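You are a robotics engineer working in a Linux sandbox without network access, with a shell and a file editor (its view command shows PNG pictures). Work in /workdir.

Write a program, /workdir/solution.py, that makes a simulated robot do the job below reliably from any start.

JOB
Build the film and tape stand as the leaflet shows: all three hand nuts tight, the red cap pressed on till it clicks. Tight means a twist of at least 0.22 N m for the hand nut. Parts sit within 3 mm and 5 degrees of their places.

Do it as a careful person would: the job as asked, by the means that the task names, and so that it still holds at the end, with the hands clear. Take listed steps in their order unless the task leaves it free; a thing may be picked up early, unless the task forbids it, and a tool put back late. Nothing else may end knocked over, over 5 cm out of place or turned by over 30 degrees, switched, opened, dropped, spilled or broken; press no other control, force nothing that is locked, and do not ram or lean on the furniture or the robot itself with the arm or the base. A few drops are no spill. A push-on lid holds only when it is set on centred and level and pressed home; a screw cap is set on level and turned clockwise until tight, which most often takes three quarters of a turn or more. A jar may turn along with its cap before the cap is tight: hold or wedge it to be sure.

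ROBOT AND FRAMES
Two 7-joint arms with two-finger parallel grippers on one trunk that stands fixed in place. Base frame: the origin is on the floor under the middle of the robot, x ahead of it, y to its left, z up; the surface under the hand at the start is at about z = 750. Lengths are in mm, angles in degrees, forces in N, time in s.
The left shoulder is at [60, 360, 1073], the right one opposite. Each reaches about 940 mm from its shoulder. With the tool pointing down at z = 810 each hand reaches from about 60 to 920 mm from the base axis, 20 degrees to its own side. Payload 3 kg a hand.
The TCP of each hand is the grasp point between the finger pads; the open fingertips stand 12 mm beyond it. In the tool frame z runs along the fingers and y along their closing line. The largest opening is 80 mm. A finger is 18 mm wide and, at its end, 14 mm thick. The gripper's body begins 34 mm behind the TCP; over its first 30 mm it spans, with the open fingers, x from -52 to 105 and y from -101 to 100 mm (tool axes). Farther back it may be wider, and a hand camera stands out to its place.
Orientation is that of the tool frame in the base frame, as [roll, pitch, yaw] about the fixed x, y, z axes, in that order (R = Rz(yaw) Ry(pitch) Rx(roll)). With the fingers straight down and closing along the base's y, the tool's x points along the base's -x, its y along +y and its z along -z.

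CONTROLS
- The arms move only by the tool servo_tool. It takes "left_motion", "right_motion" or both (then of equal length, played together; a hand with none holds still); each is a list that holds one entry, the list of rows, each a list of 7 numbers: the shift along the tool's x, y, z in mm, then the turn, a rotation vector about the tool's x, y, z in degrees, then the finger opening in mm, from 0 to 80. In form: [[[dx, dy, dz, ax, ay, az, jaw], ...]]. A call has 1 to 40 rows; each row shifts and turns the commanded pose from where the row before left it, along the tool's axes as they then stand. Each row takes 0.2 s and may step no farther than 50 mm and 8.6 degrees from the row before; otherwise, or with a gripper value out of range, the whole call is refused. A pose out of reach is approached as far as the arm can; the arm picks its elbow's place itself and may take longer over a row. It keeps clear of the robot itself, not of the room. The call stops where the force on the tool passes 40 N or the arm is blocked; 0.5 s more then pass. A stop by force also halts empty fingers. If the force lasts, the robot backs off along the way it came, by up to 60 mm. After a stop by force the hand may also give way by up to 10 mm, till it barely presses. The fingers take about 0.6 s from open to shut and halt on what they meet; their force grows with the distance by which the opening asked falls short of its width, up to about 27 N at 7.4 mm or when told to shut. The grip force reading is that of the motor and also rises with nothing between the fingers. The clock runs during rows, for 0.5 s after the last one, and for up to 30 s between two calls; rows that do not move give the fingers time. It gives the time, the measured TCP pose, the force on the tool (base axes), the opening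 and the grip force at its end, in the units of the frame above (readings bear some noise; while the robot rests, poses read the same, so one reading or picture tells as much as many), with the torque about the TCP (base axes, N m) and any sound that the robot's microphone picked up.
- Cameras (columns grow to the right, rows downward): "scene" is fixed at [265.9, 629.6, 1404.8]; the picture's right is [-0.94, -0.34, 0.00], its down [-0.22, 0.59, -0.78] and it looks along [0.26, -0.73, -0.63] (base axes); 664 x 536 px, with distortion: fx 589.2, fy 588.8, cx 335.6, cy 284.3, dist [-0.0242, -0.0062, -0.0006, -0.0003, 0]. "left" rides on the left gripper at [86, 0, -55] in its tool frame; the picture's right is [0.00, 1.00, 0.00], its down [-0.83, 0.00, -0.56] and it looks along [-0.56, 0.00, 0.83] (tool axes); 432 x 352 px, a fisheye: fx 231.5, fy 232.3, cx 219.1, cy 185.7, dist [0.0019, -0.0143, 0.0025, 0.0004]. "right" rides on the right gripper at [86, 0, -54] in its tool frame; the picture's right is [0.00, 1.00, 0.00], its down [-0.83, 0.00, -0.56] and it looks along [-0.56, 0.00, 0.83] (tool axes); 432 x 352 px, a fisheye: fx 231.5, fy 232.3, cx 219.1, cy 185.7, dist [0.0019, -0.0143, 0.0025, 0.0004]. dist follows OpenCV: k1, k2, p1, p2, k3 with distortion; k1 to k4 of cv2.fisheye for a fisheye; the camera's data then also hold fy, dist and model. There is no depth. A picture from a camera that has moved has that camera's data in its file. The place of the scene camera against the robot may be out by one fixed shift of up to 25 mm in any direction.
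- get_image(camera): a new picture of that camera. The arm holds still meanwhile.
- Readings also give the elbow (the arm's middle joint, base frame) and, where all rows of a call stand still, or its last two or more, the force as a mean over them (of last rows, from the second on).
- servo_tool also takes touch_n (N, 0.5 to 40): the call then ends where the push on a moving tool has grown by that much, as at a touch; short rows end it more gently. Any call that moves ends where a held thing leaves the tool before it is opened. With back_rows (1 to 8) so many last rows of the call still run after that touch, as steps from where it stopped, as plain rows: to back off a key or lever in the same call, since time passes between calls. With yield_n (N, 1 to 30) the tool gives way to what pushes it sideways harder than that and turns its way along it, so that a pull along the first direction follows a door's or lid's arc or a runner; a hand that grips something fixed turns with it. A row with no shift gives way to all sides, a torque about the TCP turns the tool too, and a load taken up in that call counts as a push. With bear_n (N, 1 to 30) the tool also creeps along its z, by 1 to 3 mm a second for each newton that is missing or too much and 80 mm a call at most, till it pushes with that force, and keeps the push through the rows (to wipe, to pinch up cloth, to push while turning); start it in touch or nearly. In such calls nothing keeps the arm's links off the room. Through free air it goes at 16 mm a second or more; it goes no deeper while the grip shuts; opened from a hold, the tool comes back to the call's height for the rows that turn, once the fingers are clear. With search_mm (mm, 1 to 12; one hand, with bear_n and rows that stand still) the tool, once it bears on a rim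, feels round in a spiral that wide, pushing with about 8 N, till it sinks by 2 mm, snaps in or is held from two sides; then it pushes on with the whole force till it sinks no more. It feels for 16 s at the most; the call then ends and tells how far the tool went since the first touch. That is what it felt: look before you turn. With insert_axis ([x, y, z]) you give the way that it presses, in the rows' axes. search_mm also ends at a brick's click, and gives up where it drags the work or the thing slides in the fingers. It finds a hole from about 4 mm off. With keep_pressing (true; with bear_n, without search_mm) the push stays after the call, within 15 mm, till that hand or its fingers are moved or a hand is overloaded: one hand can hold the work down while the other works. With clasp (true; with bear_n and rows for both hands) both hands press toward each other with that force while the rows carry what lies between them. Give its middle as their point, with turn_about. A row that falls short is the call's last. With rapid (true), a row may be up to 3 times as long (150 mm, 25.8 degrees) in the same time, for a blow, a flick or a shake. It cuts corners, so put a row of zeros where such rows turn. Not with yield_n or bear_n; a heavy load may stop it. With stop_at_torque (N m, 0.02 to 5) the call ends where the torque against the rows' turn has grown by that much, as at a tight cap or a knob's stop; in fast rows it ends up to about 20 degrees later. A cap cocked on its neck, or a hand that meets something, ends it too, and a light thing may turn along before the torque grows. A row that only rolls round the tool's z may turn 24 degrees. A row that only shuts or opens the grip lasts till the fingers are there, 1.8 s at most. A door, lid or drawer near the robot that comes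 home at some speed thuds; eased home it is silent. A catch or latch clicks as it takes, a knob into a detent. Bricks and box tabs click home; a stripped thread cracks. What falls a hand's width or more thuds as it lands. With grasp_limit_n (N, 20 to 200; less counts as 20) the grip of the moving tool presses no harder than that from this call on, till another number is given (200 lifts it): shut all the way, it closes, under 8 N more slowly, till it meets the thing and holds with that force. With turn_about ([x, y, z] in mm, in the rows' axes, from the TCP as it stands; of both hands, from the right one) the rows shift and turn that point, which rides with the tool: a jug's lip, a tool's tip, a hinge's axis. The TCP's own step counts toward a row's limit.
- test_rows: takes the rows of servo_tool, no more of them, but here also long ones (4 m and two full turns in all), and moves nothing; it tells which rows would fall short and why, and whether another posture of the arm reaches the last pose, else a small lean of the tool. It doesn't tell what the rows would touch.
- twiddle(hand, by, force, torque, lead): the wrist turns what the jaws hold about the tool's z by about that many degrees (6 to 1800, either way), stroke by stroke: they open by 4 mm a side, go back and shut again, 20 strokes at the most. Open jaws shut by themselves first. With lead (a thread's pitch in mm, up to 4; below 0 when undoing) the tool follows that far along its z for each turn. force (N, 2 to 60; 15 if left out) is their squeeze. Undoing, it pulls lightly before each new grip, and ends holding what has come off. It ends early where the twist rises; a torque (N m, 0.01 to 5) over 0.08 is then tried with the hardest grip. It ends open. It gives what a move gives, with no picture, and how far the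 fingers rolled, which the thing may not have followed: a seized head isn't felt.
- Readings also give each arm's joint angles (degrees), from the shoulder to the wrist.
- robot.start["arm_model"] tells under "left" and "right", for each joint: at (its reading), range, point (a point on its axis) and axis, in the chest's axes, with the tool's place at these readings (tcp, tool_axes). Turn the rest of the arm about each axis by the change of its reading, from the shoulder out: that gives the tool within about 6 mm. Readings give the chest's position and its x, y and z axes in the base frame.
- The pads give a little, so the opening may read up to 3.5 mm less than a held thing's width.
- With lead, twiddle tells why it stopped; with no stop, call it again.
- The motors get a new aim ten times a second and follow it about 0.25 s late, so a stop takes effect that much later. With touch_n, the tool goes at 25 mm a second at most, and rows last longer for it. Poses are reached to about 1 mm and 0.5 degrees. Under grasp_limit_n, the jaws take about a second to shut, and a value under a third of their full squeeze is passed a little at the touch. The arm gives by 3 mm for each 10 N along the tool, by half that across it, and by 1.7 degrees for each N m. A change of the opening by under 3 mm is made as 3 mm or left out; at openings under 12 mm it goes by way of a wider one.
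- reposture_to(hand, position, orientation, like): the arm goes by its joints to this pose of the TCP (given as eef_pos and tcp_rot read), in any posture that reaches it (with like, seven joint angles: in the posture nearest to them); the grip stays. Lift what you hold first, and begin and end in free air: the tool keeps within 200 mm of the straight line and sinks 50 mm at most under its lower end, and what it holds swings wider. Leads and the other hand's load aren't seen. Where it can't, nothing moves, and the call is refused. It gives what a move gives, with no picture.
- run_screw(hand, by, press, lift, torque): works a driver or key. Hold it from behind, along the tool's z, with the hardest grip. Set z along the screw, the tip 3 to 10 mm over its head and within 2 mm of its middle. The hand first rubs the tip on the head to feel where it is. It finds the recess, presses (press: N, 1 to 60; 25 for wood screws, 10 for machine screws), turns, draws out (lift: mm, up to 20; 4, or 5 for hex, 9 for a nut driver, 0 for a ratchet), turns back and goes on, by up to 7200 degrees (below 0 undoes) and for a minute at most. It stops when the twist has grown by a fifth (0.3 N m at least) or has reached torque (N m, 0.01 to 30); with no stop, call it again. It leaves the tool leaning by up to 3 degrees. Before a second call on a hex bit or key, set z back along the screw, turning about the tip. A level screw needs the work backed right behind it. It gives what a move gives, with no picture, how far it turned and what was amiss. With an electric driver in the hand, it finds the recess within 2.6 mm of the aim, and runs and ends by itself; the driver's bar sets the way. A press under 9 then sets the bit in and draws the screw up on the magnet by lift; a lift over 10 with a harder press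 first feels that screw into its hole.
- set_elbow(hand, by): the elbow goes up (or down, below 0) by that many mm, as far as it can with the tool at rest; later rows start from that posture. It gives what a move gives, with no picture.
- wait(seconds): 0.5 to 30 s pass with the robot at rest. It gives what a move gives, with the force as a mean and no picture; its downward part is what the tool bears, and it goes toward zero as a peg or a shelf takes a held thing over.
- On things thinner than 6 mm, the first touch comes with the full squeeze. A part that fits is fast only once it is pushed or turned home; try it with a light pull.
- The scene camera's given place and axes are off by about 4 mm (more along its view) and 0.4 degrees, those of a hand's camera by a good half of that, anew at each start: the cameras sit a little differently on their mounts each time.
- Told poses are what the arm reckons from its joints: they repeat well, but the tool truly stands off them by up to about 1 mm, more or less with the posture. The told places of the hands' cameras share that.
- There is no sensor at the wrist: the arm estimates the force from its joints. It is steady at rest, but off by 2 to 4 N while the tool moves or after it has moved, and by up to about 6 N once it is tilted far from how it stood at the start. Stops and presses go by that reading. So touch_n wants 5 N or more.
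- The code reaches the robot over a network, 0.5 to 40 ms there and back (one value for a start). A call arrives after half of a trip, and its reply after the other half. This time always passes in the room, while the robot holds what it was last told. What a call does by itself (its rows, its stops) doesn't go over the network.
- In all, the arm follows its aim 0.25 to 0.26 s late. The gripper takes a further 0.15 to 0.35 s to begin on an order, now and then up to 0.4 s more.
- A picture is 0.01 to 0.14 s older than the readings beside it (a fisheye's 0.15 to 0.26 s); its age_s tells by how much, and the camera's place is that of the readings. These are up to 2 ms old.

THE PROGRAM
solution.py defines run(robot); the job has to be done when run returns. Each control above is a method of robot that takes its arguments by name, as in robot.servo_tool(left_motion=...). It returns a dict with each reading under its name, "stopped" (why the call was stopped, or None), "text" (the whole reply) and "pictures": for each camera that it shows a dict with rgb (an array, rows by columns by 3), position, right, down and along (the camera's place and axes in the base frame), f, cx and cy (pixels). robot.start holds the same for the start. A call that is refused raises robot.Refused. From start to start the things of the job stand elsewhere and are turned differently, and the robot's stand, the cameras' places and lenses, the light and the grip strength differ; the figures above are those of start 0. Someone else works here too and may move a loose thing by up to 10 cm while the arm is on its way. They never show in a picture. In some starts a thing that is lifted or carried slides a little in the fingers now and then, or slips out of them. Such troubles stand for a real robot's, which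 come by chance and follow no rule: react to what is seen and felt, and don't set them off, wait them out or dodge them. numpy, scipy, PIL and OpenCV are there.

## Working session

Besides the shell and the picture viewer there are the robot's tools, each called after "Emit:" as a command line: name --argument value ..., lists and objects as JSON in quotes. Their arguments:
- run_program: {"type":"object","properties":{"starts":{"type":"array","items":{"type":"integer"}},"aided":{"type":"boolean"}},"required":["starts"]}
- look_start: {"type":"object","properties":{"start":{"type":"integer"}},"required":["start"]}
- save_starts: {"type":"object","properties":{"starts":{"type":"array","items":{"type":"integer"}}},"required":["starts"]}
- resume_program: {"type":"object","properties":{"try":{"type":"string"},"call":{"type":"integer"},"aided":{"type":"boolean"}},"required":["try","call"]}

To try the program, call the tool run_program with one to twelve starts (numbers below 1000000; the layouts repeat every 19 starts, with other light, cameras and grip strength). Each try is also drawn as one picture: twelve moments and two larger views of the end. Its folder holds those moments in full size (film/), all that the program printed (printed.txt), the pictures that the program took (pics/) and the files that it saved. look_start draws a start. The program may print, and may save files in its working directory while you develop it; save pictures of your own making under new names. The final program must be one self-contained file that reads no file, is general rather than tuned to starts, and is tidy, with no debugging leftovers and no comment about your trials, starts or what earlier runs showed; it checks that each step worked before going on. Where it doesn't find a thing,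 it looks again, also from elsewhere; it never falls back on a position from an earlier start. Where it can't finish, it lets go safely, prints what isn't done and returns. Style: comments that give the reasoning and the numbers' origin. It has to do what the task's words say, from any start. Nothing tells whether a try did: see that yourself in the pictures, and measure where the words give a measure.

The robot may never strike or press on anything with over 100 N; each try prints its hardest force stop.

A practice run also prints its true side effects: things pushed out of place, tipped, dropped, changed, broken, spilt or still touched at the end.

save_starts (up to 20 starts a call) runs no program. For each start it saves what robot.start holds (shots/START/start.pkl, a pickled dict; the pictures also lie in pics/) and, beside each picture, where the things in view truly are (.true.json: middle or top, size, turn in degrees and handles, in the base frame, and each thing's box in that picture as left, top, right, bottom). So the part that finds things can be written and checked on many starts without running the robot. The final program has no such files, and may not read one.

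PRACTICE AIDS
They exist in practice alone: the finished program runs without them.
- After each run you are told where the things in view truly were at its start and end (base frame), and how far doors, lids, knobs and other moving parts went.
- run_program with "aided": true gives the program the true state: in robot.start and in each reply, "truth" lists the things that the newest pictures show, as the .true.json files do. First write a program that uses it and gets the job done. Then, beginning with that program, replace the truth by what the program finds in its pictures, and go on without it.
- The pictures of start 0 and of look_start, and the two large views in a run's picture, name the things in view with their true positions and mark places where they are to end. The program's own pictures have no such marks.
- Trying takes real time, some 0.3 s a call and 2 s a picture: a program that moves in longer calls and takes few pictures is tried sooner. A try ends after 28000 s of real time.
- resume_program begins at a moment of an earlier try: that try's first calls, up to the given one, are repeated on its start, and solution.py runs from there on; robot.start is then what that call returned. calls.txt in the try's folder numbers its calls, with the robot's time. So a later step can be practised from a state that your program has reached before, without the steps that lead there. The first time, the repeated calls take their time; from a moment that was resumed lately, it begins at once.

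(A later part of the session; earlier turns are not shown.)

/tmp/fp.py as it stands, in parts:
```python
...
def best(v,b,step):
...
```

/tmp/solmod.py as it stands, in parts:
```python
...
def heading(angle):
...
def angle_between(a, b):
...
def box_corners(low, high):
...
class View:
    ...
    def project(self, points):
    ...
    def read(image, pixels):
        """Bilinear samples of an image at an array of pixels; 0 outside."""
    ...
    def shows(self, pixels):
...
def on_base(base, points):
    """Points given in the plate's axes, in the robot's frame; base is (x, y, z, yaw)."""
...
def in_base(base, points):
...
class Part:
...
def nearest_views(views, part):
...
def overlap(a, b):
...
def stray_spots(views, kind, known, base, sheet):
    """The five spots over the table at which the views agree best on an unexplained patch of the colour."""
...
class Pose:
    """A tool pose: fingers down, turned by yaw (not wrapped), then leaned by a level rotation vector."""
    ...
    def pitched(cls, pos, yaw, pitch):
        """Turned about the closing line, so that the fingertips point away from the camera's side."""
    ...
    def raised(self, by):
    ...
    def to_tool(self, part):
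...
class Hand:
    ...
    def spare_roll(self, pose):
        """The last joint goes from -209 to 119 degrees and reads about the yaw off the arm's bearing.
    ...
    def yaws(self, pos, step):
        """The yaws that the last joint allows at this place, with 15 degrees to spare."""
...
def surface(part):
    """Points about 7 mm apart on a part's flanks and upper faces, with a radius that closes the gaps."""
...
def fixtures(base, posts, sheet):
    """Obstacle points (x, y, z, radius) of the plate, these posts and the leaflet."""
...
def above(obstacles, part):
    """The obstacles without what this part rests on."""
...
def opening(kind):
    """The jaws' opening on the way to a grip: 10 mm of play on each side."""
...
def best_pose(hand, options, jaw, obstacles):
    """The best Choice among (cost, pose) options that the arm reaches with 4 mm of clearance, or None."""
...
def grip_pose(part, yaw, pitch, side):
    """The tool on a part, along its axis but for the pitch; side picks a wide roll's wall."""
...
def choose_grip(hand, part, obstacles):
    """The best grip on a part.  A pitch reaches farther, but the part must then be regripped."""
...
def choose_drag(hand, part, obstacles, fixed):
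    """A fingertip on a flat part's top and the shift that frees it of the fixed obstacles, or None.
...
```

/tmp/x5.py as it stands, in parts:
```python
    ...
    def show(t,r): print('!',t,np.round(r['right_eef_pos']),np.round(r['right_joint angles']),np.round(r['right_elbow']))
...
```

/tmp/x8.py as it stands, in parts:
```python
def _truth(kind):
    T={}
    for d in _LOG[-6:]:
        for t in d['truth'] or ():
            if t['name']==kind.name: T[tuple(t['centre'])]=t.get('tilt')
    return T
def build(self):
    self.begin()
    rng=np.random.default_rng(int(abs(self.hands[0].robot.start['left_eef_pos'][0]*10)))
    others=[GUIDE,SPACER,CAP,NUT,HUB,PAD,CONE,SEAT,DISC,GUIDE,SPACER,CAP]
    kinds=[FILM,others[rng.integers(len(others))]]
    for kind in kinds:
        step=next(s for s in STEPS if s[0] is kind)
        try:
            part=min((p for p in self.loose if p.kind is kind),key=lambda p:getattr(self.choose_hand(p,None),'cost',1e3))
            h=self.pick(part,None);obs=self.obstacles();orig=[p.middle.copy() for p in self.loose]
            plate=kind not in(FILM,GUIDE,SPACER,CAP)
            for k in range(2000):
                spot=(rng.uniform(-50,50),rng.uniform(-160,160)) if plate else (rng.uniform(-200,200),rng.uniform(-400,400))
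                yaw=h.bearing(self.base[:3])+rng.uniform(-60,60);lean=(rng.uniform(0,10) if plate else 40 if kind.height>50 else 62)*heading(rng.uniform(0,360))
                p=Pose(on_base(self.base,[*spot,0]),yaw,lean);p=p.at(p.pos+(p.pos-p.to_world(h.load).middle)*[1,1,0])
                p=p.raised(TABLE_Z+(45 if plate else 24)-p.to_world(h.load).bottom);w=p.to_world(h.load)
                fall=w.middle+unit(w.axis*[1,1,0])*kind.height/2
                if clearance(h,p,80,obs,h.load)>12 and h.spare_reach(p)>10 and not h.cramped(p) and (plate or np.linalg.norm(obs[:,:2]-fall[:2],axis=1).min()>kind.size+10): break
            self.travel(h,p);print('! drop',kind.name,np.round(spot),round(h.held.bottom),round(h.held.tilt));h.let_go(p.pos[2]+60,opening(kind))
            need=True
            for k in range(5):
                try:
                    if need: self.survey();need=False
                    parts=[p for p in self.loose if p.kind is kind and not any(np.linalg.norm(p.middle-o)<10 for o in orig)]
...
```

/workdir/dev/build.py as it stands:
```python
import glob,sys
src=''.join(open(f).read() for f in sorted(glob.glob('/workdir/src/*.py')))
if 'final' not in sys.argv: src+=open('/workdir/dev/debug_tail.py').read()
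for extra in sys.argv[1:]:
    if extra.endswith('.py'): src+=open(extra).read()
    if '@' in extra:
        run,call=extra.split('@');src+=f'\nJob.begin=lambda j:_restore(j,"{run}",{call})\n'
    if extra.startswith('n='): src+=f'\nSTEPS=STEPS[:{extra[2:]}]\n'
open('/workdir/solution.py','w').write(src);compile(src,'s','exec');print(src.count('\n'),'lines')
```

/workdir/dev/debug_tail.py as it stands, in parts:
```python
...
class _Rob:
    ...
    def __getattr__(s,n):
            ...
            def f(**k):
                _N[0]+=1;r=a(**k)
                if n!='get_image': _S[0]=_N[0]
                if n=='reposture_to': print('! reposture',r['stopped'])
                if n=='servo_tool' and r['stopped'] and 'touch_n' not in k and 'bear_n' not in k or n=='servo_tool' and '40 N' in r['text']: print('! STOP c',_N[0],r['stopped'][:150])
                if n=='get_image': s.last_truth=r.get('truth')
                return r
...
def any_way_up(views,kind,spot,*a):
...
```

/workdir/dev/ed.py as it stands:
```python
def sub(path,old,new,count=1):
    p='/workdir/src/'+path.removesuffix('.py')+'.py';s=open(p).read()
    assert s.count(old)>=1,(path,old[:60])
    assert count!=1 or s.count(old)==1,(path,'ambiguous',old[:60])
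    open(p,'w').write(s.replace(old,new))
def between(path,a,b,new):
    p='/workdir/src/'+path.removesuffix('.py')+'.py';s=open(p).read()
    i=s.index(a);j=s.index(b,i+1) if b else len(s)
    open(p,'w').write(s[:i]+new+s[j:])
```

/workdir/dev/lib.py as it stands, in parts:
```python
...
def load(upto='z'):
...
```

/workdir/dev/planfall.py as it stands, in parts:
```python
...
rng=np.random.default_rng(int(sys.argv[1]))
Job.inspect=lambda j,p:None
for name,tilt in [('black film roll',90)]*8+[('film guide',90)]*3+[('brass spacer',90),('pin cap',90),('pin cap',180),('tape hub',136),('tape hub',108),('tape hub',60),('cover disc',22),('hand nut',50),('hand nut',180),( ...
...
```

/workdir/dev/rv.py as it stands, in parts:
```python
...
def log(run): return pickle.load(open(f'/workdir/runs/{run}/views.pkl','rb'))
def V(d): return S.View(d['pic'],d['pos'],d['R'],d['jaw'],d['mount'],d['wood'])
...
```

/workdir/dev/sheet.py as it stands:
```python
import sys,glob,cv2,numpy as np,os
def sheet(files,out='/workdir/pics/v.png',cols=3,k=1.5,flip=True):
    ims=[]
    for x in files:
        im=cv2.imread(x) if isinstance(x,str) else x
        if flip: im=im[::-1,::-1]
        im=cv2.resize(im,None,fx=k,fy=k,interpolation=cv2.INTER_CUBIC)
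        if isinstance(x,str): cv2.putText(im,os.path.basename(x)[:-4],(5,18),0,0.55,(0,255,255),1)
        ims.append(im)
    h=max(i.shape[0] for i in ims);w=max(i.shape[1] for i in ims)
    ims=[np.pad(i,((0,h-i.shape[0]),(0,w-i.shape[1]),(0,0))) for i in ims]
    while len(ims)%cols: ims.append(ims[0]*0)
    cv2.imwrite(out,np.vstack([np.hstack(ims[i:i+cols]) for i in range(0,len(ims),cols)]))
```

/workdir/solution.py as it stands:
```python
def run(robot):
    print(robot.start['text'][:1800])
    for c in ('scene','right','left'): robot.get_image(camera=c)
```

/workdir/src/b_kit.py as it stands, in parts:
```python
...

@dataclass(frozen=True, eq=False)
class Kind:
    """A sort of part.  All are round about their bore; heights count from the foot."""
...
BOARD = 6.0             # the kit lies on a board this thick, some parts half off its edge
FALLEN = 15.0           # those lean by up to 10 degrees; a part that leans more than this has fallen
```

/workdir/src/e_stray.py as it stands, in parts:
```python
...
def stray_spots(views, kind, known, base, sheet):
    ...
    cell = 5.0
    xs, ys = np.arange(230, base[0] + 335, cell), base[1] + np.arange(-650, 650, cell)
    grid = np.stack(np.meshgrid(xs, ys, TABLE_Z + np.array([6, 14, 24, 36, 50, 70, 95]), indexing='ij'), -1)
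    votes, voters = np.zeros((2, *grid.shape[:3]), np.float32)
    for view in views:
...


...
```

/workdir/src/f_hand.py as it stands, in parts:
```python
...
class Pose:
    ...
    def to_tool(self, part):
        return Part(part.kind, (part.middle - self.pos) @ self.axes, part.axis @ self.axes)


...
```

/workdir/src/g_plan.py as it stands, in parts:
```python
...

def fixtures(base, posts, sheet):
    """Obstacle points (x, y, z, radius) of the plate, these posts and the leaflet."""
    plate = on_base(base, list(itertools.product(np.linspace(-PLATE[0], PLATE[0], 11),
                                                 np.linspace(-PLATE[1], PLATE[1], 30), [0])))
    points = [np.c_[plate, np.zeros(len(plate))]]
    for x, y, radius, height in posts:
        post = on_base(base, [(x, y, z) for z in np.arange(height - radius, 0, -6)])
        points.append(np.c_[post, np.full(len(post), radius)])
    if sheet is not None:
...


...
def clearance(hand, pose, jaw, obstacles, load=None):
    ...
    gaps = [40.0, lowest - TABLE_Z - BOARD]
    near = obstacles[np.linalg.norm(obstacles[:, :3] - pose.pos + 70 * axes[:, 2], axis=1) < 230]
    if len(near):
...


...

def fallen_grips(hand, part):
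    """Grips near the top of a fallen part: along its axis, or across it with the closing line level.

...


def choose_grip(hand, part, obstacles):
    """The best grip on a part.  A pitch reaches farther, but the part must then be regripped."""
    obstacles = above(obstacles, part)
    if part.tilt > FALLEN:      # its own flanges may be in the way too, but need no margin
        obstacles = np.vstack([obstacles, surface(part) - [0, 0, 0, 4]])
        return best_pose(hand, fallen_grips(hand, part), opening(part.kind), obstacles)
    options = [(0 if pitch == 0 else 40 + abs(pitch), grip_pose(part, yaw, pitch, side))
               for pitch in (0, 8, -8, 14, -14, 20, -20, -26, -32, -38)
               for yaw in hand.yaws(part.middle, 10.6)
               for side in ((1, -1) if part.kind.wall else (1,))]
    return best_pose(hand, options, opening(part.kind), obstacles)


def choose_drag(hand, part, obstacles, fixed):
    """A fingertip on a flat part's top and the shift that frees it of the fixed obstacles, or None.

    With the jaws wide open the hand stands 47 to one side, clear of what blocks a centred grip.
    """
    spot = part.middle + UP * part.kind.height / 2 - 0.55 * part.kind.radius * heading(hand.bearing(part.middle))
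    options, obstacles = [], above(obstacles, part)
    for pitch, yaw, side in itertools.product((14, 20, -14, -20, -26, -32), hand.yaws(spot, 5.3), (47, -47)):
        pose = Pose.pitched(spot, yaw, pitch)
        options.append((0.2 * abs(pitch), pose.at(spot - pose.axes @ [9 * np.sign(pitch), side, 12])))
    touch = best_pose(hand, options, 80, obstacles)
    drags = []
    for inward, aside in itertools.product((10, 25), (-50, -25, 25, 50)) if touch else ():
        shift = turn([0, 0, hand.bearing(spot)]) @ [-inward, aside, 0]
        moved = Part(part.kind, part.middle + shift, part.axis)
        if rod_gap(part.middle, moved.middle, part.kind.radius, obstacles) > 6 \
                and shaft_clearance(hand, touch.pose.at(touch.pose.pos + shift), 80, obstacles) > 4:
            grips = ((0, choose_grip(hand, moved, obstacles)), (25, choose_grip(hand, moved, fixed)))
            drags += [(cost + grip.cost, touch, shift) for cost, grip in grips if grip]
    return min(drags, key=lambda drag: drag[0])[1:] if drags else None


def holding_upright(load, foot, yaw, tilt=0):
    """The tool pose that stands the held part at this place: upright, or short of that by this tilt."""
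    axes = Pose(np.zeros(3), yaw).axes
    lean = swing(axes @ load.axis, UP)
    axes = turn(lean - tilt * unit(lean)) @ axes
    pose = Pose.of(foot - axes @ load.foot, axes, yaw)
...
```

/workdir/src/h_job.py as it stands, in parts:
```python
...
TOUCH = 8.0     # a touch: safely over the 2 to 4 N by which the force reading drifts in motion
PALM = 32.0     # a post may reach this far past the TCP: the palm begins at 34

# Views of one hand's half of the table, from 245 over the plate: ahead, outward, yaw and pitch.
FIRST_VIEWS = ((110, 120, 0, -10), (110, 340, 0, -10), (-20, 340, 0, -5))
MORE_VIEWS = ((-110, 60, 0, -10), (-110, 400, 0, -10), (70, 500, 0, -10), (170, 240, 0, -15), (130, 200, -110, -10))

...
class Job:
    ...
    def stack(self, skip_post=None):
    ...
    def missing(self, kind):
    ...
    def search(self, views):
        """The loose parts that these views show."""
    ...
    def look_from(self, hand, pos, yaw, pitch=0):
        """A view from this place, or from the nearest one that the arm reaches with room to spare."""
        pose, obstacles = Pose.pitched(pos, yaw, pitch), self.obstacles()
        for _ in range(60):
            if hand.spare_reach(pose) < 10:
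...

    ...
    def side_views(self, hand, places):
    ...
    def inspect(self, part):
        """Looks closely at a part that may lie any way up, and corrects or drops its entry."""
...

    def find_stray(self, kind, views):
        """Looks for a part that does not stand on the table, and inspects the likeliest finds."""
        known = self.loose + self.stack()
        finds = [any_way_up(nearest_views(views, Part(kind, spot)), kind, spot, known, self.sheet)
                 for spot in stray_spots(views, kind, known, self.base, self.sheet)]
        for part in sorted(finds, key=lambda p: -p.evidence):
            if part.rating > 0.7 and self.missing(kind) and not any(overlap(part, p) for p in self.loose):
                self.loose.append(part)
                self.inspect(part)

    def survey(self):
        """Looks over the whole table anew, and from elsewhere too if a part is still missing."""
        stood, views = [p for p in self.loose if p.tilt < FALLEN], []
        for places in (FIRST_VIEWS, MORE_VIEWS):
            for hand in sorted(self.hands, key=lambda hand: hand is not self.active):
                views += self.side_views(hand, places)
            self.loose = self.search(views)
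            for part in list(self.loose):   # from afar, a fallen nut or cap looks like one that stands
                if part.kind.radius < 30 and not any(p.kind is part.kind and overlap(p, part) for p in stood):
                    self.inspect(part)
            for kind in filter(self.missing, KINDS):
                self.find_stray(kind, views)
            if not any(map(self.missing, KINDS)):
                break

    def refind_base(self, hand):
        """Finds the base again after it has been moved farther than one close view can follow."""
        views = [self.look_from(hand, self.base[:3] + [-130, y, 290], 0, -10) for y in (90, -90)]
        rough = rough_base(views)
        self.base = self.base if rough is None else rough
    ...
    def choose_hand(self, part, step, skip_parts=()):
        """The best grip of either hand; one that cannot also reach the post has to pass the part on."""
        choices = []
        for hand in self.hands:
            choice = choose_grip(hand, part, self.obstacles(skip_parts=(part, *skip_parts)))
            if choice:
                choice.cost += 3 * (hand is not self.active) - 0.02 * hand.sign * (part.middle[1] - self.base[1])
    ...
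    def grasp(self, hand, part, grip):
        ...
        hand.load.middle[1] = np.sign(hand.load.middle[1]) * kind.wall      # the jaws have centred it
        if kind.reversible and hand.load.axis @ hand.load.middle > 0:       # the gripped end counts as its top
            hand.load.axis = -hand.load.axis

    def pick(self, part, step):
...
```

```bash
cd /workdir && python3 dev/build.py >/dev/null; cut -c1-170 runs/042_start59/log.txt | sed -n 28,75p; echo; cut -c1-170 runs/042_start69/log.txt | sed -n 30,70p
```

```text
SETDOWN black film roll m=[410.1  10.3 800. ] ax=[-0.3  0.2] r=0.00
! found black film roll m=[410.1  10.3 800. ] ax=[-0.3  0.2] r=0.00 0 {(508.0, -124.0, 778.0): 90, (508.0, -124.0, 826.0): 90, (411.0, 10.0, 823.0): 179}
  grip v40 left black film roll m=[410.3  10.1 800.1] ax=[-0. -0.] r=0.00 tcp=[410.3  10.1 851.3] yaw=-133 lean=[ 0. -0.] spare=309
    l t=213 c104 touch [411.   10.1 852. ] y-133 F[-0.4 -0.4  1.4] w76.9 g0.0  
    l t=215 c105 jaw [411.   10.4 851.9] y-133 F[-0.9 -0.4  1.2] w55.3 g43.1  
  load v41 foot=[ -0.8   0.  100.8] ax=[ 0.1 -0.1] r=0.85
! held 0 {(508.0, -124.0, 778.0): 90, (508.0, -124.0, 826.0): 90, (411.0, 10.0, 823.0): 179, (411.0, 10.0, 848.0): 180}
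  rest [411.3  10.7 850.7] y-134 lean[0.1 0. ] tilt 0
  load v42 foot=[ -0.8   0.1 101.1] ax=[ 0.1 -0.1] r=0.84
    l t=222 c111 touch [412.2  10.8 851.7] y-134 F[-1.7 -0.5  2.4] w55.3 g42.7 ose now lies on the row's line, as far along as the tool got 
    l t=224 c112 jaw [412.2  10.8 851.7] y-134 F[-1.8 -0.9  2.1] w77.3 g0.1  
SETDOWN black film roll m=[411.6  10.3 800.3] ax=[0.1 0. ] r=0.00
! OK
! reposture None
  grip v43 right film guide m=[ 813.9 -289.3  805.8] ax=[-0.  0.] r=1.16 tcp=[ 813.9 -289.3  851.8] yaw=-3 lean=[-0. -0.] spare=47
    r t=245 c120 touch [ 813.6 -287.9  851.1] y-3 F[-0.6  0.7  0.4] w43.0 g0.1  
    r t=247 c121 jaw [ 813.6 -287.9  851.1] y-3 F[-0.5  1.   0.5] w21.1 g43.0  
  load v44 foot=[-0.7 -0.5 95.1] ax=[0.2 0.4] r=1.11
! drop film guide [-106.   63.] 774 40
    r t=258 c125 jaw [502.8  98.3 853.9] y45 F[ 0.  -0.4  0.9] w43.3 g0.1  
  anyway v[51, 52, 53, 54, 55] [527.3 134.2 803.2] -> film guide m=[526.6  93.  760.3] ax=[ 1.8 57.3] r=1.18 t90 e285
  anyway v[46, 45, 47, 48] [ 955.  -219.3  845. ] -> black film roll m=[ 998.2 -202.2  828.6] ax=[53.4 15.9] r=0.71 t76 e4
  anyway v[48, 49, 50, 45] [955.  235.7 845. ] -> black film roll m=[1002.4  217.9  838.4] ax=[ 46.  -17.7] r=0.68 t59 e16
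  anyway v[46, 45, 47] [ 955.  -434.3  845. ] -> black film roll m=[ 997.1 -425.9  860. ] ax=[37.1  0.3] r=1.04 t40 e54
  anyway v[47] [ 480.  -639.3  764. ] -> black film roll m=[ 438.  -647.5  803.6] ax=[-57.1   2. ] r=0.43 t86 e8
! reposture None
  anyway v[56, 57, 58, 59, 60] [ 997.1 -425.9  860. ] -> black film roll m=[1059.5 -375.5  813.1] ax=[42.6 -0.2] r=0.63 t48 e10
  anyway v[61, 62, 63, 64, 65] [ 998.2 -202.2  828.6] -> black film roll m=[ 964.2 -228.   855.1] ax=[-31.4  43. ] r=0.72 t68 e30
  anyway v[76, 77, 78, 79, 80] [527.3 133.9 802.9] -> film guide m=[526.9  92.9 760.4] ax=[ 1.7 57.3] r=1.18 t90 e285
SURVEY 16 of 16 [] 
    [('red tape roll', 768, 246, 779), ('cover disc', 614, -358, 765), ('tape hub', 568, 455, 780), ('clear tape roll', 767, 378, 780), ('tape hub', 584, 319, 781), ('cov
! found film guide m=[526.9  92.9 760.4] ax=[ 1.7 57.3] r=1.18 90 {}
no hand gets at the film guide
    l t=462 c206 jaw [527.6 134.3 889.2] y-196 F[-2.1 -0.8  1. ] w79.9 g0.0  
    l t=463 c207 jaw [527.6 134.3 889.2] y-196 F[-2.  -0.7  1. ] w79.9 g0.0  
! reposture None
  anyway v[87, 88, 89, 90, 91] [528.3 134.3 802.7] -> film guide m=[526.8  93.  760.5] ax=[ 1.7 57.3] r=1.18 t90 e284
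  anyway v[85, 84, 86, 81] [ 955.  -219.3  845. ] -> black film roll m=[1014.4 -198.5  830.5] ax=[30.4 -0.6] r=0.79 t32 e10
  anyway v[81, 82, 83, 84] [955.  235.7 845. ] -> black film roll m=[999.8 218.4 825.4] ax=[ 53.3 -15.8] r=0.68 t76 e7
  anyway v[85, 86, 84] [ 955.  -434.3  845. ] -> black film roll m=[ 993.9 -421.7  863. ] ax=[37.2  0.6] r=1.04 t41 e55
  anyway v[] [ 480.  -639.3  774. ] -> black film roll m=[ 480.  -639.3  799.8] ax=[0. 0.] r=0.00 t0 e0
! reposture None
  anyway v[92, 93, 94, 95, 96] [ 993.9 -421.7  863. ] -> black film roll m=[1053.5 -472.8  814.2] ax=[38.3  0.5] r=0.70 t42 e12
  anyway v[97, 98, 99, 100, 101] [1014.4 -198.5  830.5] -> black film roll m=[ 982.2 -212.4  854.1] ax=[-2.7 26. ] r=0.14 t27 e-20
  anyway v[112, 113, 114, 115, 116] [528.4 134.7 803.1] -> film guide m=[526.7  93.  760.2] ax=[ 1.8 57.3] r=1.17 t90 e284
SURVEY 16 of 16 [] 
    [('red tape roll', 768, 246, 779), ('cover disc', 614, -358, 764), ('tape hub', 569, 455, 780), ('tape hub', 584, 319, 781), ('clear tape roll', 767, 377, 780), ('cov
! found film guide m=[526.7  93.  760.2] ax=[ 1.8 57.3] r=1.17 90 {}

    l t=172 c88 touch [357.7 -89.1 852.2] y-166 F[ 0.6 -0.8 -2.7] w54.9 g34.9 ose now lies on the row's line, as far along as the tool got 
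    l t=173 c89 jaw [357.7 -89.1 852.2] y-166 F[ 0.6 -1.  -3.1] w76.7 g0.0  
SETDOWN black film roll m=[360.  -89.1 799.8] ax=[-0.2 -0.2] r=0.00
! found black film roll m=[360.  -89.1 799.8] ax=[-0.2 -0.2] r=0.00 0 {(423.0, -103.0, 778.0): 90, (424.0, -104.0, 826.0): 90, (360.0, -88.0, 823.0): 180}
  grip v36 left black film roll m=[360.1 -89.  799.8] ax=[-0.  0.] r=0.00 tcp=[360.1 -89.  851. ] yaw=-165 lean=[-0. -0.] spare=264
    l t=181 c94 touch [360.3 -89.3 850.9] y-165 F[ 1.2 -1.4  0.7] w76.7 g0.2  
    l t=183 c95 jaw [360.3 -89.4 850.9] y-165 F[ 1.3 -1.4  0.7] w54.6 g35.0  
  load v37 foot=[  0.1   1.  100.5] ax=[-0.1  0.1] r=0.88
! held 0 {(423.0, -103.0, 778.0): 90, (424.0, -104.0, 826.0): 90, (360.0, -88.0, 823.0): 180, (360.0, -88.0, 800.0): 180, (360.0, -88.0, 848.0): 180}
  rest [359.5 -87.2 850.5] y-166 lean[-0.1  0.1] tilt 0
  load v38 foot=[  0.    0.9 100.6] ax=[-0.1 -0. ] r=0.80
    l t=190 c101 touch [359.6 -87.7 851. ] y-166 F[-0.7 -0.4  0. ] w54.6 g34.6 ose now lies on the row's line, as far along as the tool got 
    l t=191 c102 jaw [359.6 -87.7 851. ] y-166 F[-0.8 -0.6 -0.2] w76.7 g0.1  
SETDOWN black film roll m=[359.6 -88.6 800.2] ax=[-0.  0.] r=0.00
! OK
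  grip v39 left tape hub m=[579.7 285.7 781.7] ax=[-0.  0.] r=1.06 tcp=[579.7 285.7 809.2] yaw=-170 lean=[ 0. -0.] spare=275
    l t=200 c107 touch [579.2 285.8 809.6] y-170 F[ 1.  -0.1 -0.6] w43.7 g0.1  
    l t=201 c108 jaw [579.2 285.9 809.6] y-170 F[ 0.9 -0.3 -0.7] w20.8 g35.1  
  load v40 foot=[ 0.7  1.  54.1] ax=[-0.2 -0.4] r=1.02
! drop tape hub [-37.  59.] 794 6
    l t=212 c112 jaw [538.  -32.8 852.3] y-7 F[-0.8 -1.6 -0.5] w43.9 g0.1  
! reposture None
  anyway v[41, 44, 43, 42] [535.  -28.3 774. ] -> tape hub m=[536.1 -28.8 792.2] ax=[-0.3  0.3] r=1.11 t0 e353
  anyway v[42, 43] [730.  556.7 845. ] -> tape hub m=[716.6 551.4 851.4] ax=[-2.6 36.6] r=0.52 t140 e-7
  anyway v[45, 46] [ 610.  -738.3  820. ] -> tape hub m=[ 648.1 -738.5  847.5] ax=[ 10.8 -40.3] r=0.57 t133 e-4
  anyway v[45, 46] [ 745.  -738.3  820. ] -> tape hub m=[ 717.  -740.1  854.1] ax=[-27.9  22.3] r=0.28 t39 e-10
  anyway v[46, 45] [ 520.  -738.3  820. ] -> tape hub m=[ 553.  -731.3  847.3] ax=[-32.7 -25.9] r=0.56 t133 e0
  anyway v[47, 48, 49, 50, 51] [536.1 -28.8 792.2] -> tape hub m=[534.5 -26.7 791.7] ax=[-0.2  0.1] r=1.04 t0 e580
  anyway v[45, 44, 46, 41] [ 905.  -318.3  845. ] -> black film roll m=[ 949.7 -298.7  836.8] ax=[30.6  7. ] r=0.77 t33 e8
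  anyway v[41, 42, 43, 44] [905.  136.7 845. ] -> black film roll m=[950.7 118.2 839.6] ax=[ 45.9 -17.8] r=0.71 t59 e16
! reposture None
  anyway v[52, 53, 54, 55, 56] [950.7 118.2 839.6] -> black film roll m=[941.4 117.8 879.6] ax=[ 45.9 -18.1] r=0.23 t60 e-25
  anyway v[57, 58, 59, 60, 61] [ 949.7 -298.7  836.8] -> black film roll m=[ 932.4 -307.3  869.8] ax=[32.   1.9] r=0.26 t34 e-25
! reposture None
  anyway v[41, 67, 62, 44] [535.  -28.3 774. ] -> tape hub m=[535.6 -29.  793.3] ax=[-0.5  0.2] r=1.05 t1 e371
  anyway v[64, 45, 65, 46] [ 810.  -738.3  820. ] -> tape hub m=[ 757.3 -778.7  811. ] ax=[-11.3  46.8] r=0.24 t57 e-14
  anyway v[64, 45, 63, 46] [ 605.  -738.3  845. ] -> tape hub m=[ 581.8 -746.2  896.2] ax=[-37.6  -3.7] r=0.15 t41 e-15
  anyway v[69, 42, 70] [905.  556.7 845. ] -> tape hub m=[938.5 514.1 844.3] ax=[38.8  4. ] r=0.36 t137 e-14
  anyway v[69, 42, 43] [760.  556.7 845. ] -> tape hub m=[715.7 580.6 858.5] ax=[-28.1 -20.6] r=0.16 t37 e-15
  anyway v[72, 73, 74, 75, 76] [535.6 -29.  793.3] -> tape hub m=[534.5 -26.4 791.7] ax=[-0.2 -0. ] r=1.03 t0 e573
SURVEY 16 of 16 [] 
```

```bash
cd /workdir && cat > /tmp/top.py <<'E'
from rv import *
ims=[]
for run in sys.argv[1:]:
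    L=log(run);b=L[-1]['base']
    vs=[V(d) for d in L if d['pos'][2]>980 and d['load'] is None][6:60]
    xs,ys=np.meshgrid(np.arange(500,-380,-2.),np.arange(780,-780,-2.),indexing='ij')
    P=np.dstack([xs+b[0],ys+b[1],np.full(xs.shape,753.)]);best=np.full(xs.shape,1e9);im=np.zeros(xs.shape+(3,),np.float32)
    for v in vs:
        u=v.project(P);d=np.linalg.norm(P-v.eye,axis=-1);ok=v.shows(u)&(d<best);best[ok]=d[ok];im[ok]=v.read(v.rgb,u)[ok]
    im=np.ascontiguousarray(im[...,::-1].clip(0,255).astype(np.uint8))
    for y in range(-700,701,100): cv2.putText(im,str(y),((780-y)//2-12,435),0,0.35,(0,255,255));cv2.line(im,((780-y)//2,410),((780-y)//2,422),(0,255,255))
    for x in range(-300,501,100): cv2.putText(im,str(x),(12,(500-x)//2+4),0,0.35,(0,255,255));cv2.line(im,(0,(500-x)//2),(10,(500-x)//2),(0,255,255))
    ims.append(im)
cv2.imwrite('/workdir/pics/v.png',np.vstack([np.hstack(ims[:2]),np.hstack(ims[2:])]))
E
dev/py /tmp/top.py 042_start59 042_start63 042_start57 042_start69
```

```text
(no output)
```

View /workdir/pics/v.png

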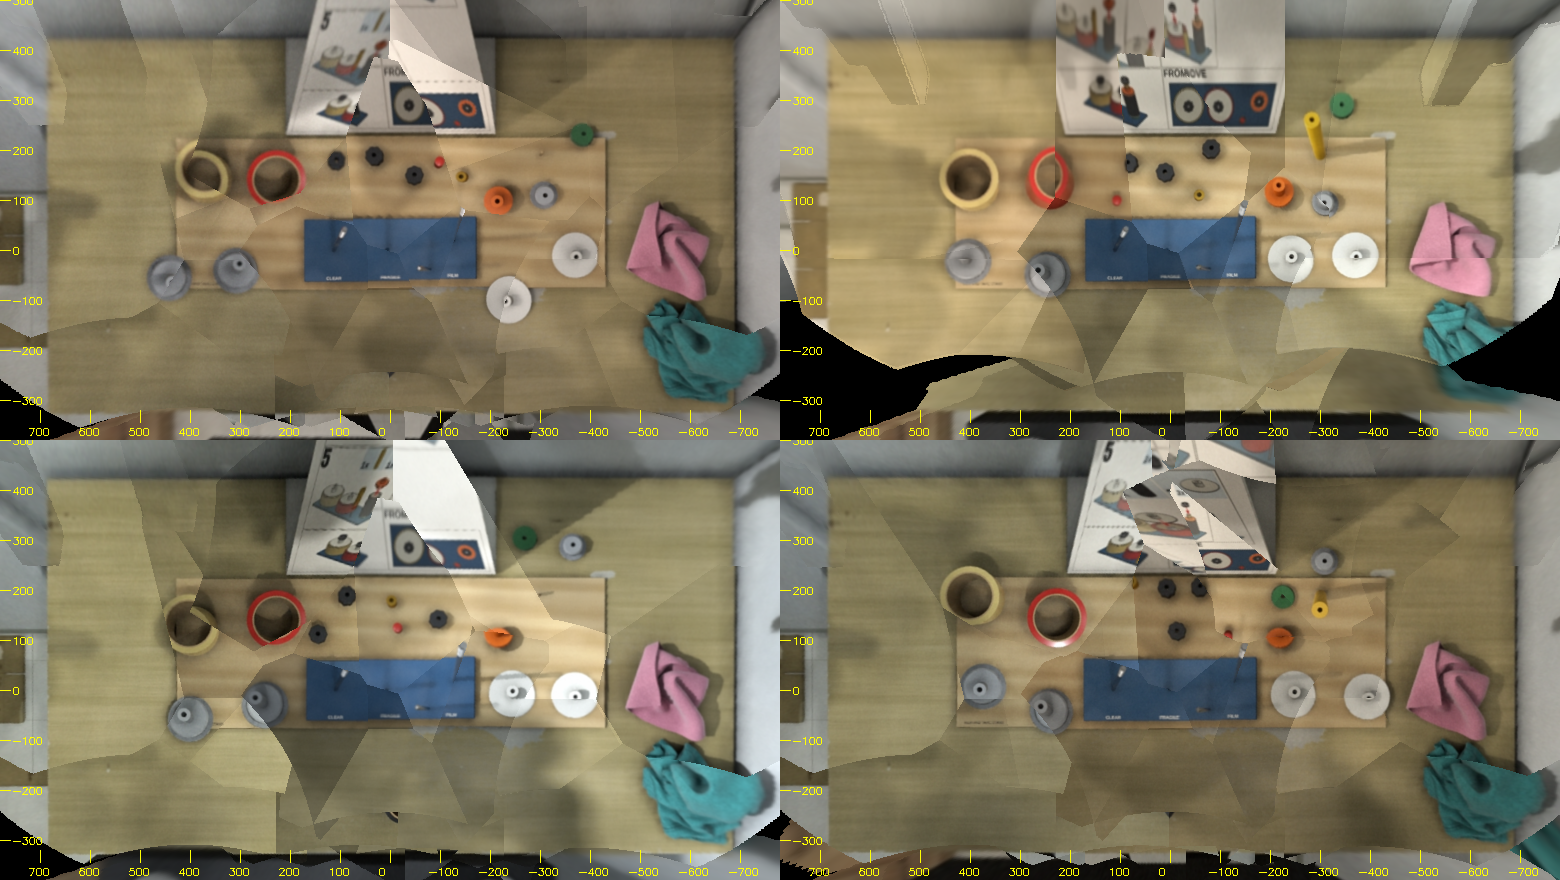

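```bash
cd /workdir && cat > /tmp/e5.py <<'E'
from ed import *
sub('b_kit','''FALLEN = 15.0           # those lean''','''FALLEN = 15.0           # those lean''')
sub('b_kit','''a part that leans more than this has fallen
''','''a part that leans more than this has fallen
# The workplace, in the plate's axes, as top views of it show.
BOARD_FRONT, BACK_WALL, RIGHT_WALL = -75.0, 430.0, -690.0
''')
between('g_plan','def fixtures(','    for x, y, radius, height in posts:','''def fixtures(base, posts, sheet):
    """Obstacle points (x, y, z, radius) of the plate, these posts, the leaflet and the walls."""
    plate = on_base(base, list(itertools.product(np.linspace(-PLATE[0], PLATE[0], 11),
                                                 np.linspace(-PLATE[1], PLATE[1], 30), [0])))
    huge = 1e5      # a wall is a ball so big that its curve does not matter
    walls = on_base(base, [(BACK_WALL + huge, 0, 300), (0, RIGHT_WALL - huge, 300)])
    points = [np.insert(plate, 3, 0.0, axis=1), np.insert(walls, 3, huge + 10, axis=1)]
''')
sub('g_plan','''near = obstacles[np.linalg.norm(obstacles[:, :3] - pose.pos + 70 * axes[:, 2], axis=1) < 230]''','''near = obstacles[np.linalg.norm(obstacles[:, :3] - pose.pos + 70 * axes[:, 2], axis=1) - obstacles[:, 3] < 230]''')
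between('g_plan','def fallen_grips(','def choose_drag(','''def choose_grip(hand, part, obstacles):
    """The best grip on a standing part.  A pitch reaches farther, but the part must then be regripped."""
    options = [(0 if pitch == 0 else 40 + abs(pitch), grip_pose(part, yaw, pitch, side))
               for pitch in (0, 8, -8, 14, -14, 20, -20, -26, -32, -38)
               for yaw in hand.yaws(part.middle, 10.6)
               for side in ((1, -1) if part.kind.wall else (1,))]
    return best_pose(hand, options, opening(part.kind), above(obstacles, part))


def fallen_grips(hand, part):
    """Poses round a fallen part's top: along its axis, or across it with the closing line level.

    Some stand a little aside or higher, for a part that has rolled against something.
    """
    kind, sides = part.kind, (1, -1) if part.kind.wall else (1,)
    if part.tilt < 50:
        yield from (grip_pose(part, yaw, 0, side) for yaw in hand.yaws(part.middle, 21) for side in sides)
    bearing = np.degrees(np.arctan2(part.axis[1], part.axis[0]))
    for yaw in bearing + 180 * np.arange(-2, 3):
        for end, back, side, aside in itertools.product((1, -1) if kind.reversible else (1,), (2, 7, 12), sides, (0, 7, -7)):
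            top = part.middle + end * (kind.grip - back - kind.height / 2) * part.axis
            pos = top + (side * kind.wall + aside) * heading(yaw + 90)
            if hand.spare_roll(Pose(pos, yaw)) > 0:
                yield from (Pose.pitched(pos, yaw, pitch).raised(rise)
                            for pitch in (-44, -39, -32, -24, -12, 0, 12, 20, 26) for rise in (0, 6))


def choose_fallen_grip(hand, part, obstacles, base):
    """The best grip on a fallen part: the nearer to its axis, the less the hand must lean to stand it up."""
    kind, options = part.kind, []
    _, low, high = min(kind.tiers, key=lambda tier: abs(2 * tier[0] - kind.width))
    gripped = part.foot + np.arange(low, high)[:, None] * part.axis
    corners = box_corners((-9, -opening(kind) / 2 - 14, 12), (9, opening(kind) / 2 + 14, 12))
    for pose in fallen_grips(hand, part):
        axes = pose.axes
        tips = pose.pos + corners @ axes.T
        floor = max(part.bottom, TABLE_Z + BOARD * (in_base(base, tips)[:, 0].max() > BOARD_FRONT - 4))
        pose = pose.raised(max(0, floor + 1.5 - tips[:, 2].min()))
        x, y, z = ((gripped - pose.pos) @ axes).T
        contact = np.sum((abs(x) < 8) & (-5 < z) & (z < 11.5))      # the length of it that lies between the pads
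        end = np.sign((pose.pos - part.middle) @ part.axis) if kind.reversible else 1
        if contact >= 6:
            cost = angle_between(end * part.axis, -axes[:, 2]) + max(0, 16 - contact) + abs(abs(y[0]) - kind.wall)
            options.append((2 * cost, pose))
    # The part's own flanges may be in the way too, but need no margin.
    return best_pose(hand, options, opening(kind), np.vstack([above(obstacles, part), surface(part) - [0, 0, 0, 4]]))


''')
sub('h_job','''            choice = choose_grip(hand, part, self.obstacles(skip_parts=(part, *skip_parts)))
''','''            choice = choose_grip(hand, part, obstacles) if part.tilt < FALLEN \\
                else choose_fallen_grip(hand, part, obstacles, self.base)
''')
sub('h_job','''        choices = []
        for hand in self.hands:
            choice = choose_grip''','''        choices, obstacles = [], self.obstacles(skip_parts=(part, *skip_parts))
        for hand in self.hands:
            choice = choose_grip''')
sub('h_job','''        pose, obstacles = Pose.pitched(pos, yaw, pitch), self.obstacles()
''','''        x, y, z = in_base(self.base, pos)       # turned any way, the hand spans up to 115 from the TCP
        pos = on_base(self.base, [min(x, BACK_WALL - 145), max(y, RIGHT_WALL + 145), z])
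        pose, obstacles = Pose.pitched(pos, yaw, pitch), self.obstacles()
''')
between('h_job','    def find_stray(','    def refind_base(','''    def find_stray(self, kind, views):
        """Looks for a part that does not stand on the table, and inspects the likeliest finds."""
        known = self.loose + self.stack()
        finds = [any_way_up(nearest_views(views, Part(kind, spot)), kind, spot, known, self.sheet)
                 for spot in stray_spots(views, kind, known, self.base, self.sheet)]
        for part in sorted(finds, key=lambda p: -p.rating):
            over_plate = np.all(np.abs(in_base(self.base, part.middle)[:2]) < PLATE[:2] + kind.radius)
            borne = over_plate or part.bottom < PLATE_Z + 5
            if borne and part.rating > 0.7 and self.missing(kind) and not any(overlap(part, p) for p in self.loose):
                self.loose.append(part)
                self.inspect(part)

    def survey(self):
        """Looks over the whole table anew, then closely at what may have fallen."""
        stood, views = [p for p in self.loose if p.tilt < FALLEN], []
        for hand in sorted(self.hands, key=lambda hand: hand is not self.active):
            views += self.side_views(hand, FIRST_VIEWS + MORE_VIEWS)
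        self.loose = self.search(views)
        # From afar, a fallen nut or cap looks like one that stands.
        moved = [part for part in self.loose
                 if part.kind.radius < 30 and not any(p.kind is part.kind and overlap(p, part) for p in stood)]
        for kind in filter(self.missing, KINDS):
            self.find_stray(kind, views)
        for part in moved:
            self.inspect(part)
            if self.missing(part.kind):
                self.find_stray(part.kind, views)

''')
sub('e_stray','''    xs, ys = np.arange(230, base[0] + 335, cell), base[1] + np.arange(-650, 650, cell)''','''    xs = np.arange(230, base[0] + BACK_WALL - 100, cell)        # no hand works nearer to its trunk or to a wall
    ys = base[1] + np.arange(RIGHT_WALL + 100, -RIGHT_WALL, cell)''')
E
dev/py /tmp/e5.py && python3 dev/build.py && (dev/py -u dev/planall.py > /tmp/pa.txt 2>&1 &) ; sleep 3; sed -i 's/Job.inspect=lambda j,p:None/Job.inspect=lambda j,p:None/' dev/planfall.py; dev/py dev/planfall.py 1 | cut -c1-200; cat dev/py
```

```text
1986 lines
black film roll t90 [-161.  -87.] phi=78 foot=[-85.8   0.   24.4] -> tilt 90 at [449.6  89.  783.9] y-90 lean[-12.   -0.1] roll:l(171,y-17,p12,s228) 2s
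black film roll t90 [-105.  225.] phi=78 foot=[-85.8   0.   24.4] -> tilt 90 at [306.3 101.1 783.9] y88 lean[12.  -0.5] roll:r(175,y11,p12,s239) 1s
black film roll t90 [212. 415.] phi=70 foot=[-81.6  -0.   36.1] -> tilt 12 at [ 310.3 -157.4  844.1] y-91 lean[58.  -0.7] roll:l(155,y-189,p20,s11) 1s
black film roll t90 [ 54. 249.] phi=46 foot=[59.9  0.  66.1] -> tilt 0 at [314.1 -94.4 839. ] y132 lean[34.1 30.9] roll:r(114,y131,p44,s23) 1s
black film roll t90 [-203.   26.] phi=46 foot=[67.6 -0.  65.3] -> tilt 0 at [310.1 -40.  844. ] y-147 lean[-25.1  38.6] roll:l(105,y-105,p44,s184) 1s
black film roll t90 [-193.  127.] phi=46 foot=[59.9  0.  66.1] -> tilt 0 at [ 315.4 -137.2  839. ] y-152 lean[-21.3  40.8] roll:l(108,y-143,p44,s287) 1s
black film roll t90 [-106.  306.] phi=46 foot=[67.6  0.  65.3] -> tilt 0 at [310.1 -40.  844. ] y-147 lean[-25.1  38.6] roll:l(99,y-87,p44,s316) 1s
black film roll t90 [-136.  272.] phi=46 foot=[63.4 -0.  69.6] -> tilt 0 at [315.1 -36.7 844. ] y-147 lean[-25.1  38.6] roll:l(98,y-21,p44,s234) 1s
film guide t90 [156. 325.] phi=51 foot=[67.6 -0.  65.8] -> tilt 0 at [334.4 -85.5 844. ] y-148 lean[-26.8  43.4] guide:l(117,y46,p39,s45) 1s
film guide t90 [ -96. -256.] phi=51 foot=[59.9  0.  59.5] -> tilt 0 at [382.7 -46.6 834. ] y130 lean[38.9 33. ] guide:r(122,y-40,p39,s237) 1s
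film guide t90 [ 204. -315.] phi=66 foot=[82.5  0.  45.7] -> tilt 90 at [380.   54.  769.1] y88 lean[-24.    0.7] guide:r(148,y-96,p24,s81) 1s
brass spacer t90 [174. -70.] phi=51 foot=[ 3.7 -0.  15.3] -> tilt 30 at [379.8 -91.1 770.6] y146 lean[11.6 17.5] spacer:r(162,y122,p39,s97) 5s
pin cap t90 [ 76. 377.] phi=78 foot=[-5.9  0.  10.8] -> tilt 90 at [ 379.1 -272.   768.1] y-89 lean[-12.   -0.1] cap:l(161,y28,p12,s236) 2s
pin cap t180 [170. 144.] phi=168 foot=[-0.6  7.   3. ] -> tilt 180 at [692.8  11.3 771.1] y-182 lean[ -0.3 -12. ] cap:l(397,y-182,p12,s107) 2s
tape hub t136 [-127.  298.] FAIL no hand gets at the tape hub  8s
tape hub t108 [ 143. -302.] phi=84 foot=[44.3  0.  10.4] -> tilt 42 at [271.5  15.9 818.1] y142 lean[25.7 33.2] CLEAR guide:r(-3,y4,p0,s151) down[-196. -120.] hub:r(177,y45,p24,s110) 2s
tape hub t60 [  84. -289.] phi=60 foot=[36.4 -0.  21. ] -> tilt 24 at [279.1 -28.8 807.1] y139 lean[23.6 27.2] hub:r(143,y53,p0,s244) 3s
cover disc t22 [-217. -214.] phi=0 foot=[-0. -0. 17.] -> tilt 0 at [292.2  60.  767. ] y-1 lean[ 0. -0.] disc:r(40,y-1,p22,s395) 0s
hand nut t50 [ 58. 279.] phi=6 foot=[-3.1  0.  14.8] -> tilt 0 at [317.  -41.7 764.4] y22 lean[ 2.3 -5.6] nut:l(33,y33,p44,s135) 1s
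hand nut t180 [  19. -273.] phi=180 foot=[-0.   0.  -0.5] -> tilt 180 at [ 642.2 -263.3  769.5] y89 lean[-0.  0.] nut:r(393,y89,p0,s205) 1s
film cone t100 [-107. -384.] phi=88 foot=[28.7  0.   6.9] -> tilt 90 at [361.1 -11.  782.9] y90 lean[-2.  0.] cone:r(218,y3,p12,s330) 1s
brake pad t20 [ -95. -167.] phi=20 foot=[ 3.8  0.  10.3] -> tilt 0 at [314.2 -40.  761. ] y158 lean[ 7.6 18.5] pad:r(66,y23,p0,s389) 1s
red tape roll t20 [  3. 257.] phi=0 foot=[  0.  -44.   43.5] -> tilt 0 at [ 307.2 -179.7  793.5] y-154 lean[ 0. -0.]  1s
#!/bin/bash
OMP_NUM_THREADS=1 PYTHONPATH=/workdir/dev:$PYTHONPATH exec python3 "$@"
```

```bash
cd /workdir && cat > /tmp/e6.py <<'E'
from ed import *
sub('f_hand','''        return Part(part.kind, (part.middle - self.pos) @ self.axes, part.axis @ self.axes)''','''        """The part in tool axes; of a plain tube, the end nearer to the palm counts as its top."""
        middle, axis = (part.middle - self.pos) @ self.axes, part.axis @ self.axes
        return Part(part.kind, middle, -axis if part.kind.reversible and axis @ (middle + PALM * UP) > 0 else axis)''')
sub('f_hand','''@dataclass(frozen=True, eq=False)
class Pose:''','''PALM = 32.0     # a post may reach this far past the TCP: the palm begins at 34


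@dataclass(frozen=True, eq=False)
class Pose:''')
sub('h_job','''PALM = 32.0     # a post may reach this far past the TCP: the palm begins at 34
''','')
sub('h_job','''        if kind.reversible and hand.load.axis @ hand.load.middle > 0:       # the gripped end counts as its top
            hand.load.axis = -hand.load.axis
''','')
sub('g_plan','''        end = np.sign((pose.pos - part.middle) @ part.axis) if kind.reversible else 1
''','')
sub('g_plan','angle_between(end * part.axis, -axes[:, 2])','angle_between(pose.to_tool(part).axis, -UP)')
E
dev/py /tmp/e6.py; sed -i '/h.load.axis=-h.load.axis/d' dev/planfall.py
python3 - <<'E'
s=open('/tmp/x8.py').read()
s=s.replace("others=[GUIDE,SPACER,CAP,NUT,HUB,PAD,CONE,SEAT,DISC,GUIDE,SPACER,CAP]","others=[SPACER,CAP,NUT,PAD,SPACER,CAP,SEAT,CONE]")
s=s.replace("kinds=[FILM,others[rng.integers(len(others))]]","kinds=[FILM if rng.uniform()<.7 else GUIDE,others[rng.integers(len(others))]]")
s=s.replace("plate=kind not in(FILM,GUIDE,SPACER,CAP)","plate=kind not in(FILM,GUIDE,SPACER,CAP) and rng.uniform()<.6")
s=s.replace("(rng.uniform(-200,200),rng.uniform(-400,400))","(rng.uniform(-160,200),rng.uniform(-400,400))")
s=s.replace("(rng.uniform(0,10) if plate else 40 if kind.height>50 else 62)*heading(rng.uniform(0,360))","(rng.uniform(0,25)*heading(rng.uniform(0,360)) if plate else 40*heading(rng.uniform(0,360)) if kind.height>50 else 60*heading(yaw+90))")
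s=s.replace("(45 if plate else 24)","(45 if plate or kind.height<50 else 24)+k/50")
open('/tmp/x8.py','w').write(s)
E
python3 dev/build.py /tmp/x8.py; sleep 200; cat /tmp/pa.txt | cut -c1-300
```

```text
2027 lines
0 12s pad:r(87,y51,p20,s61) down[-209.    0.] nut:r(17,y162,p0,s117)
1 15s seat:r(64,y34,p20,s26) down[-212.    0.] spacer:r(43,y206,p0,s54) nut:l(15,y-142,p0,s47)
2 10s cap:r(32,y-41,p0,s17) spacer:r(19,y-34,p0,s54) nut:l(57,y-16,p8,s14) down[-202.    0.]
3 10s pad:r(52,y7,p14,s22) down[-209.    0.] seat:r(15,y59,p0,s167) spacer:r(26,y179,p0,s131) nut:r(35,y158,p0,s84) nut:r(36,y152,p0,s62)
4 15s pad:r(60,y131,p14,s227) down[-209.    0.] cap:r(21,y-1,p0,s106) nut:l(25,y-23,p0,s47) nut:l(15,y5,p0,s8) nut:r(57,y180,p14,s145) down[-202.    0.]
5 9s 
6 14s cap:l(68,y-181,p20,s133) down[-194.    0.]
7 19s CLEAR guide:r(-3,y-3,p0,s48) down[-196. -280.] DRAG [-22. -28.   0.] cost11 y-97 p14 pad:r(54,y28,p14,s14) down[-209.    0.] nut:l(55,y-3,p14,s22) down[-202.  -40.] nut:l(89,y-32,p8,s23) down[-202.    0.]
8 17s CLEAR guide:r(-3,y4,p0,s51) down[-196. -280.] DRAG [ -8. -50.   0.] cost26 y174 p26 CLEAR roll:r(-8,y4,p0,s104) down[-213. -160.] pad:r(82,y181,p32,s5) down[-209.    0.] cap:r(69,y170,p8,s22) down[-194.    0.] spacer:r(15,y145,p0,s66) nut:r(67,y-8,p14,s15) down[-202.   40.]
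9 12s nut:r(63,y174,p14,s171) down[-202.    0.]
10 9s nut:l(15,y18,p0,s33)
11 15s spacer:r(39,y174,p0,s127) nut:l(61,y-177,p20,s108) down[-202.    0.]
12 11s cap:r(52,y-37,p14,s120) down[-194.    0.] spacer:r(73,y6,p8,s24) down[-195.    0.] nut:r(36,y-19,p0,s38)
13 10s seat:r(29,y9,p0,s39) cap:r(32,y118,p0,s147) spacer:r(15,y132,p0,s127)
14 11s spacer:l(35,y-172,p0,s146)
15 10s pad:r(97,y67,p20,s21) down[-209.    0.] spacer:r(23,y-3,p0,s66) nut:l(17,y-199,p0,s103)
16 10s pad:r(63,y34,p14,s9) down[-209.    0.] nut:r(21,y2,p0,s34)
17 13s cap:r(79,y22,p8,s117) down[-194.    0.] spacer:r(39,y201,p0,s200)
18 16s CLEAR roll:r(-5,y-4,p0,s97) down[-213.  -80.] cap:r(20,y-3,p0,s56) spacer:r(73,y180,p20,s93) down[-195.    0.] nut:r(39,y136,p0,s192)
```

```bash
cd /workdir && sed -i 's/for d in _LOG\[-6:\]:/for d in _LOG[-1:]:/' /tmp/x8.py && sed -i "s/print('! reposture',r\['stopped'\])/print('  reposture',r['stopped'])/" dev/debug_tail.py && python3 dev/build.py /tmp/x8.py
```

```text
2027 lines
```

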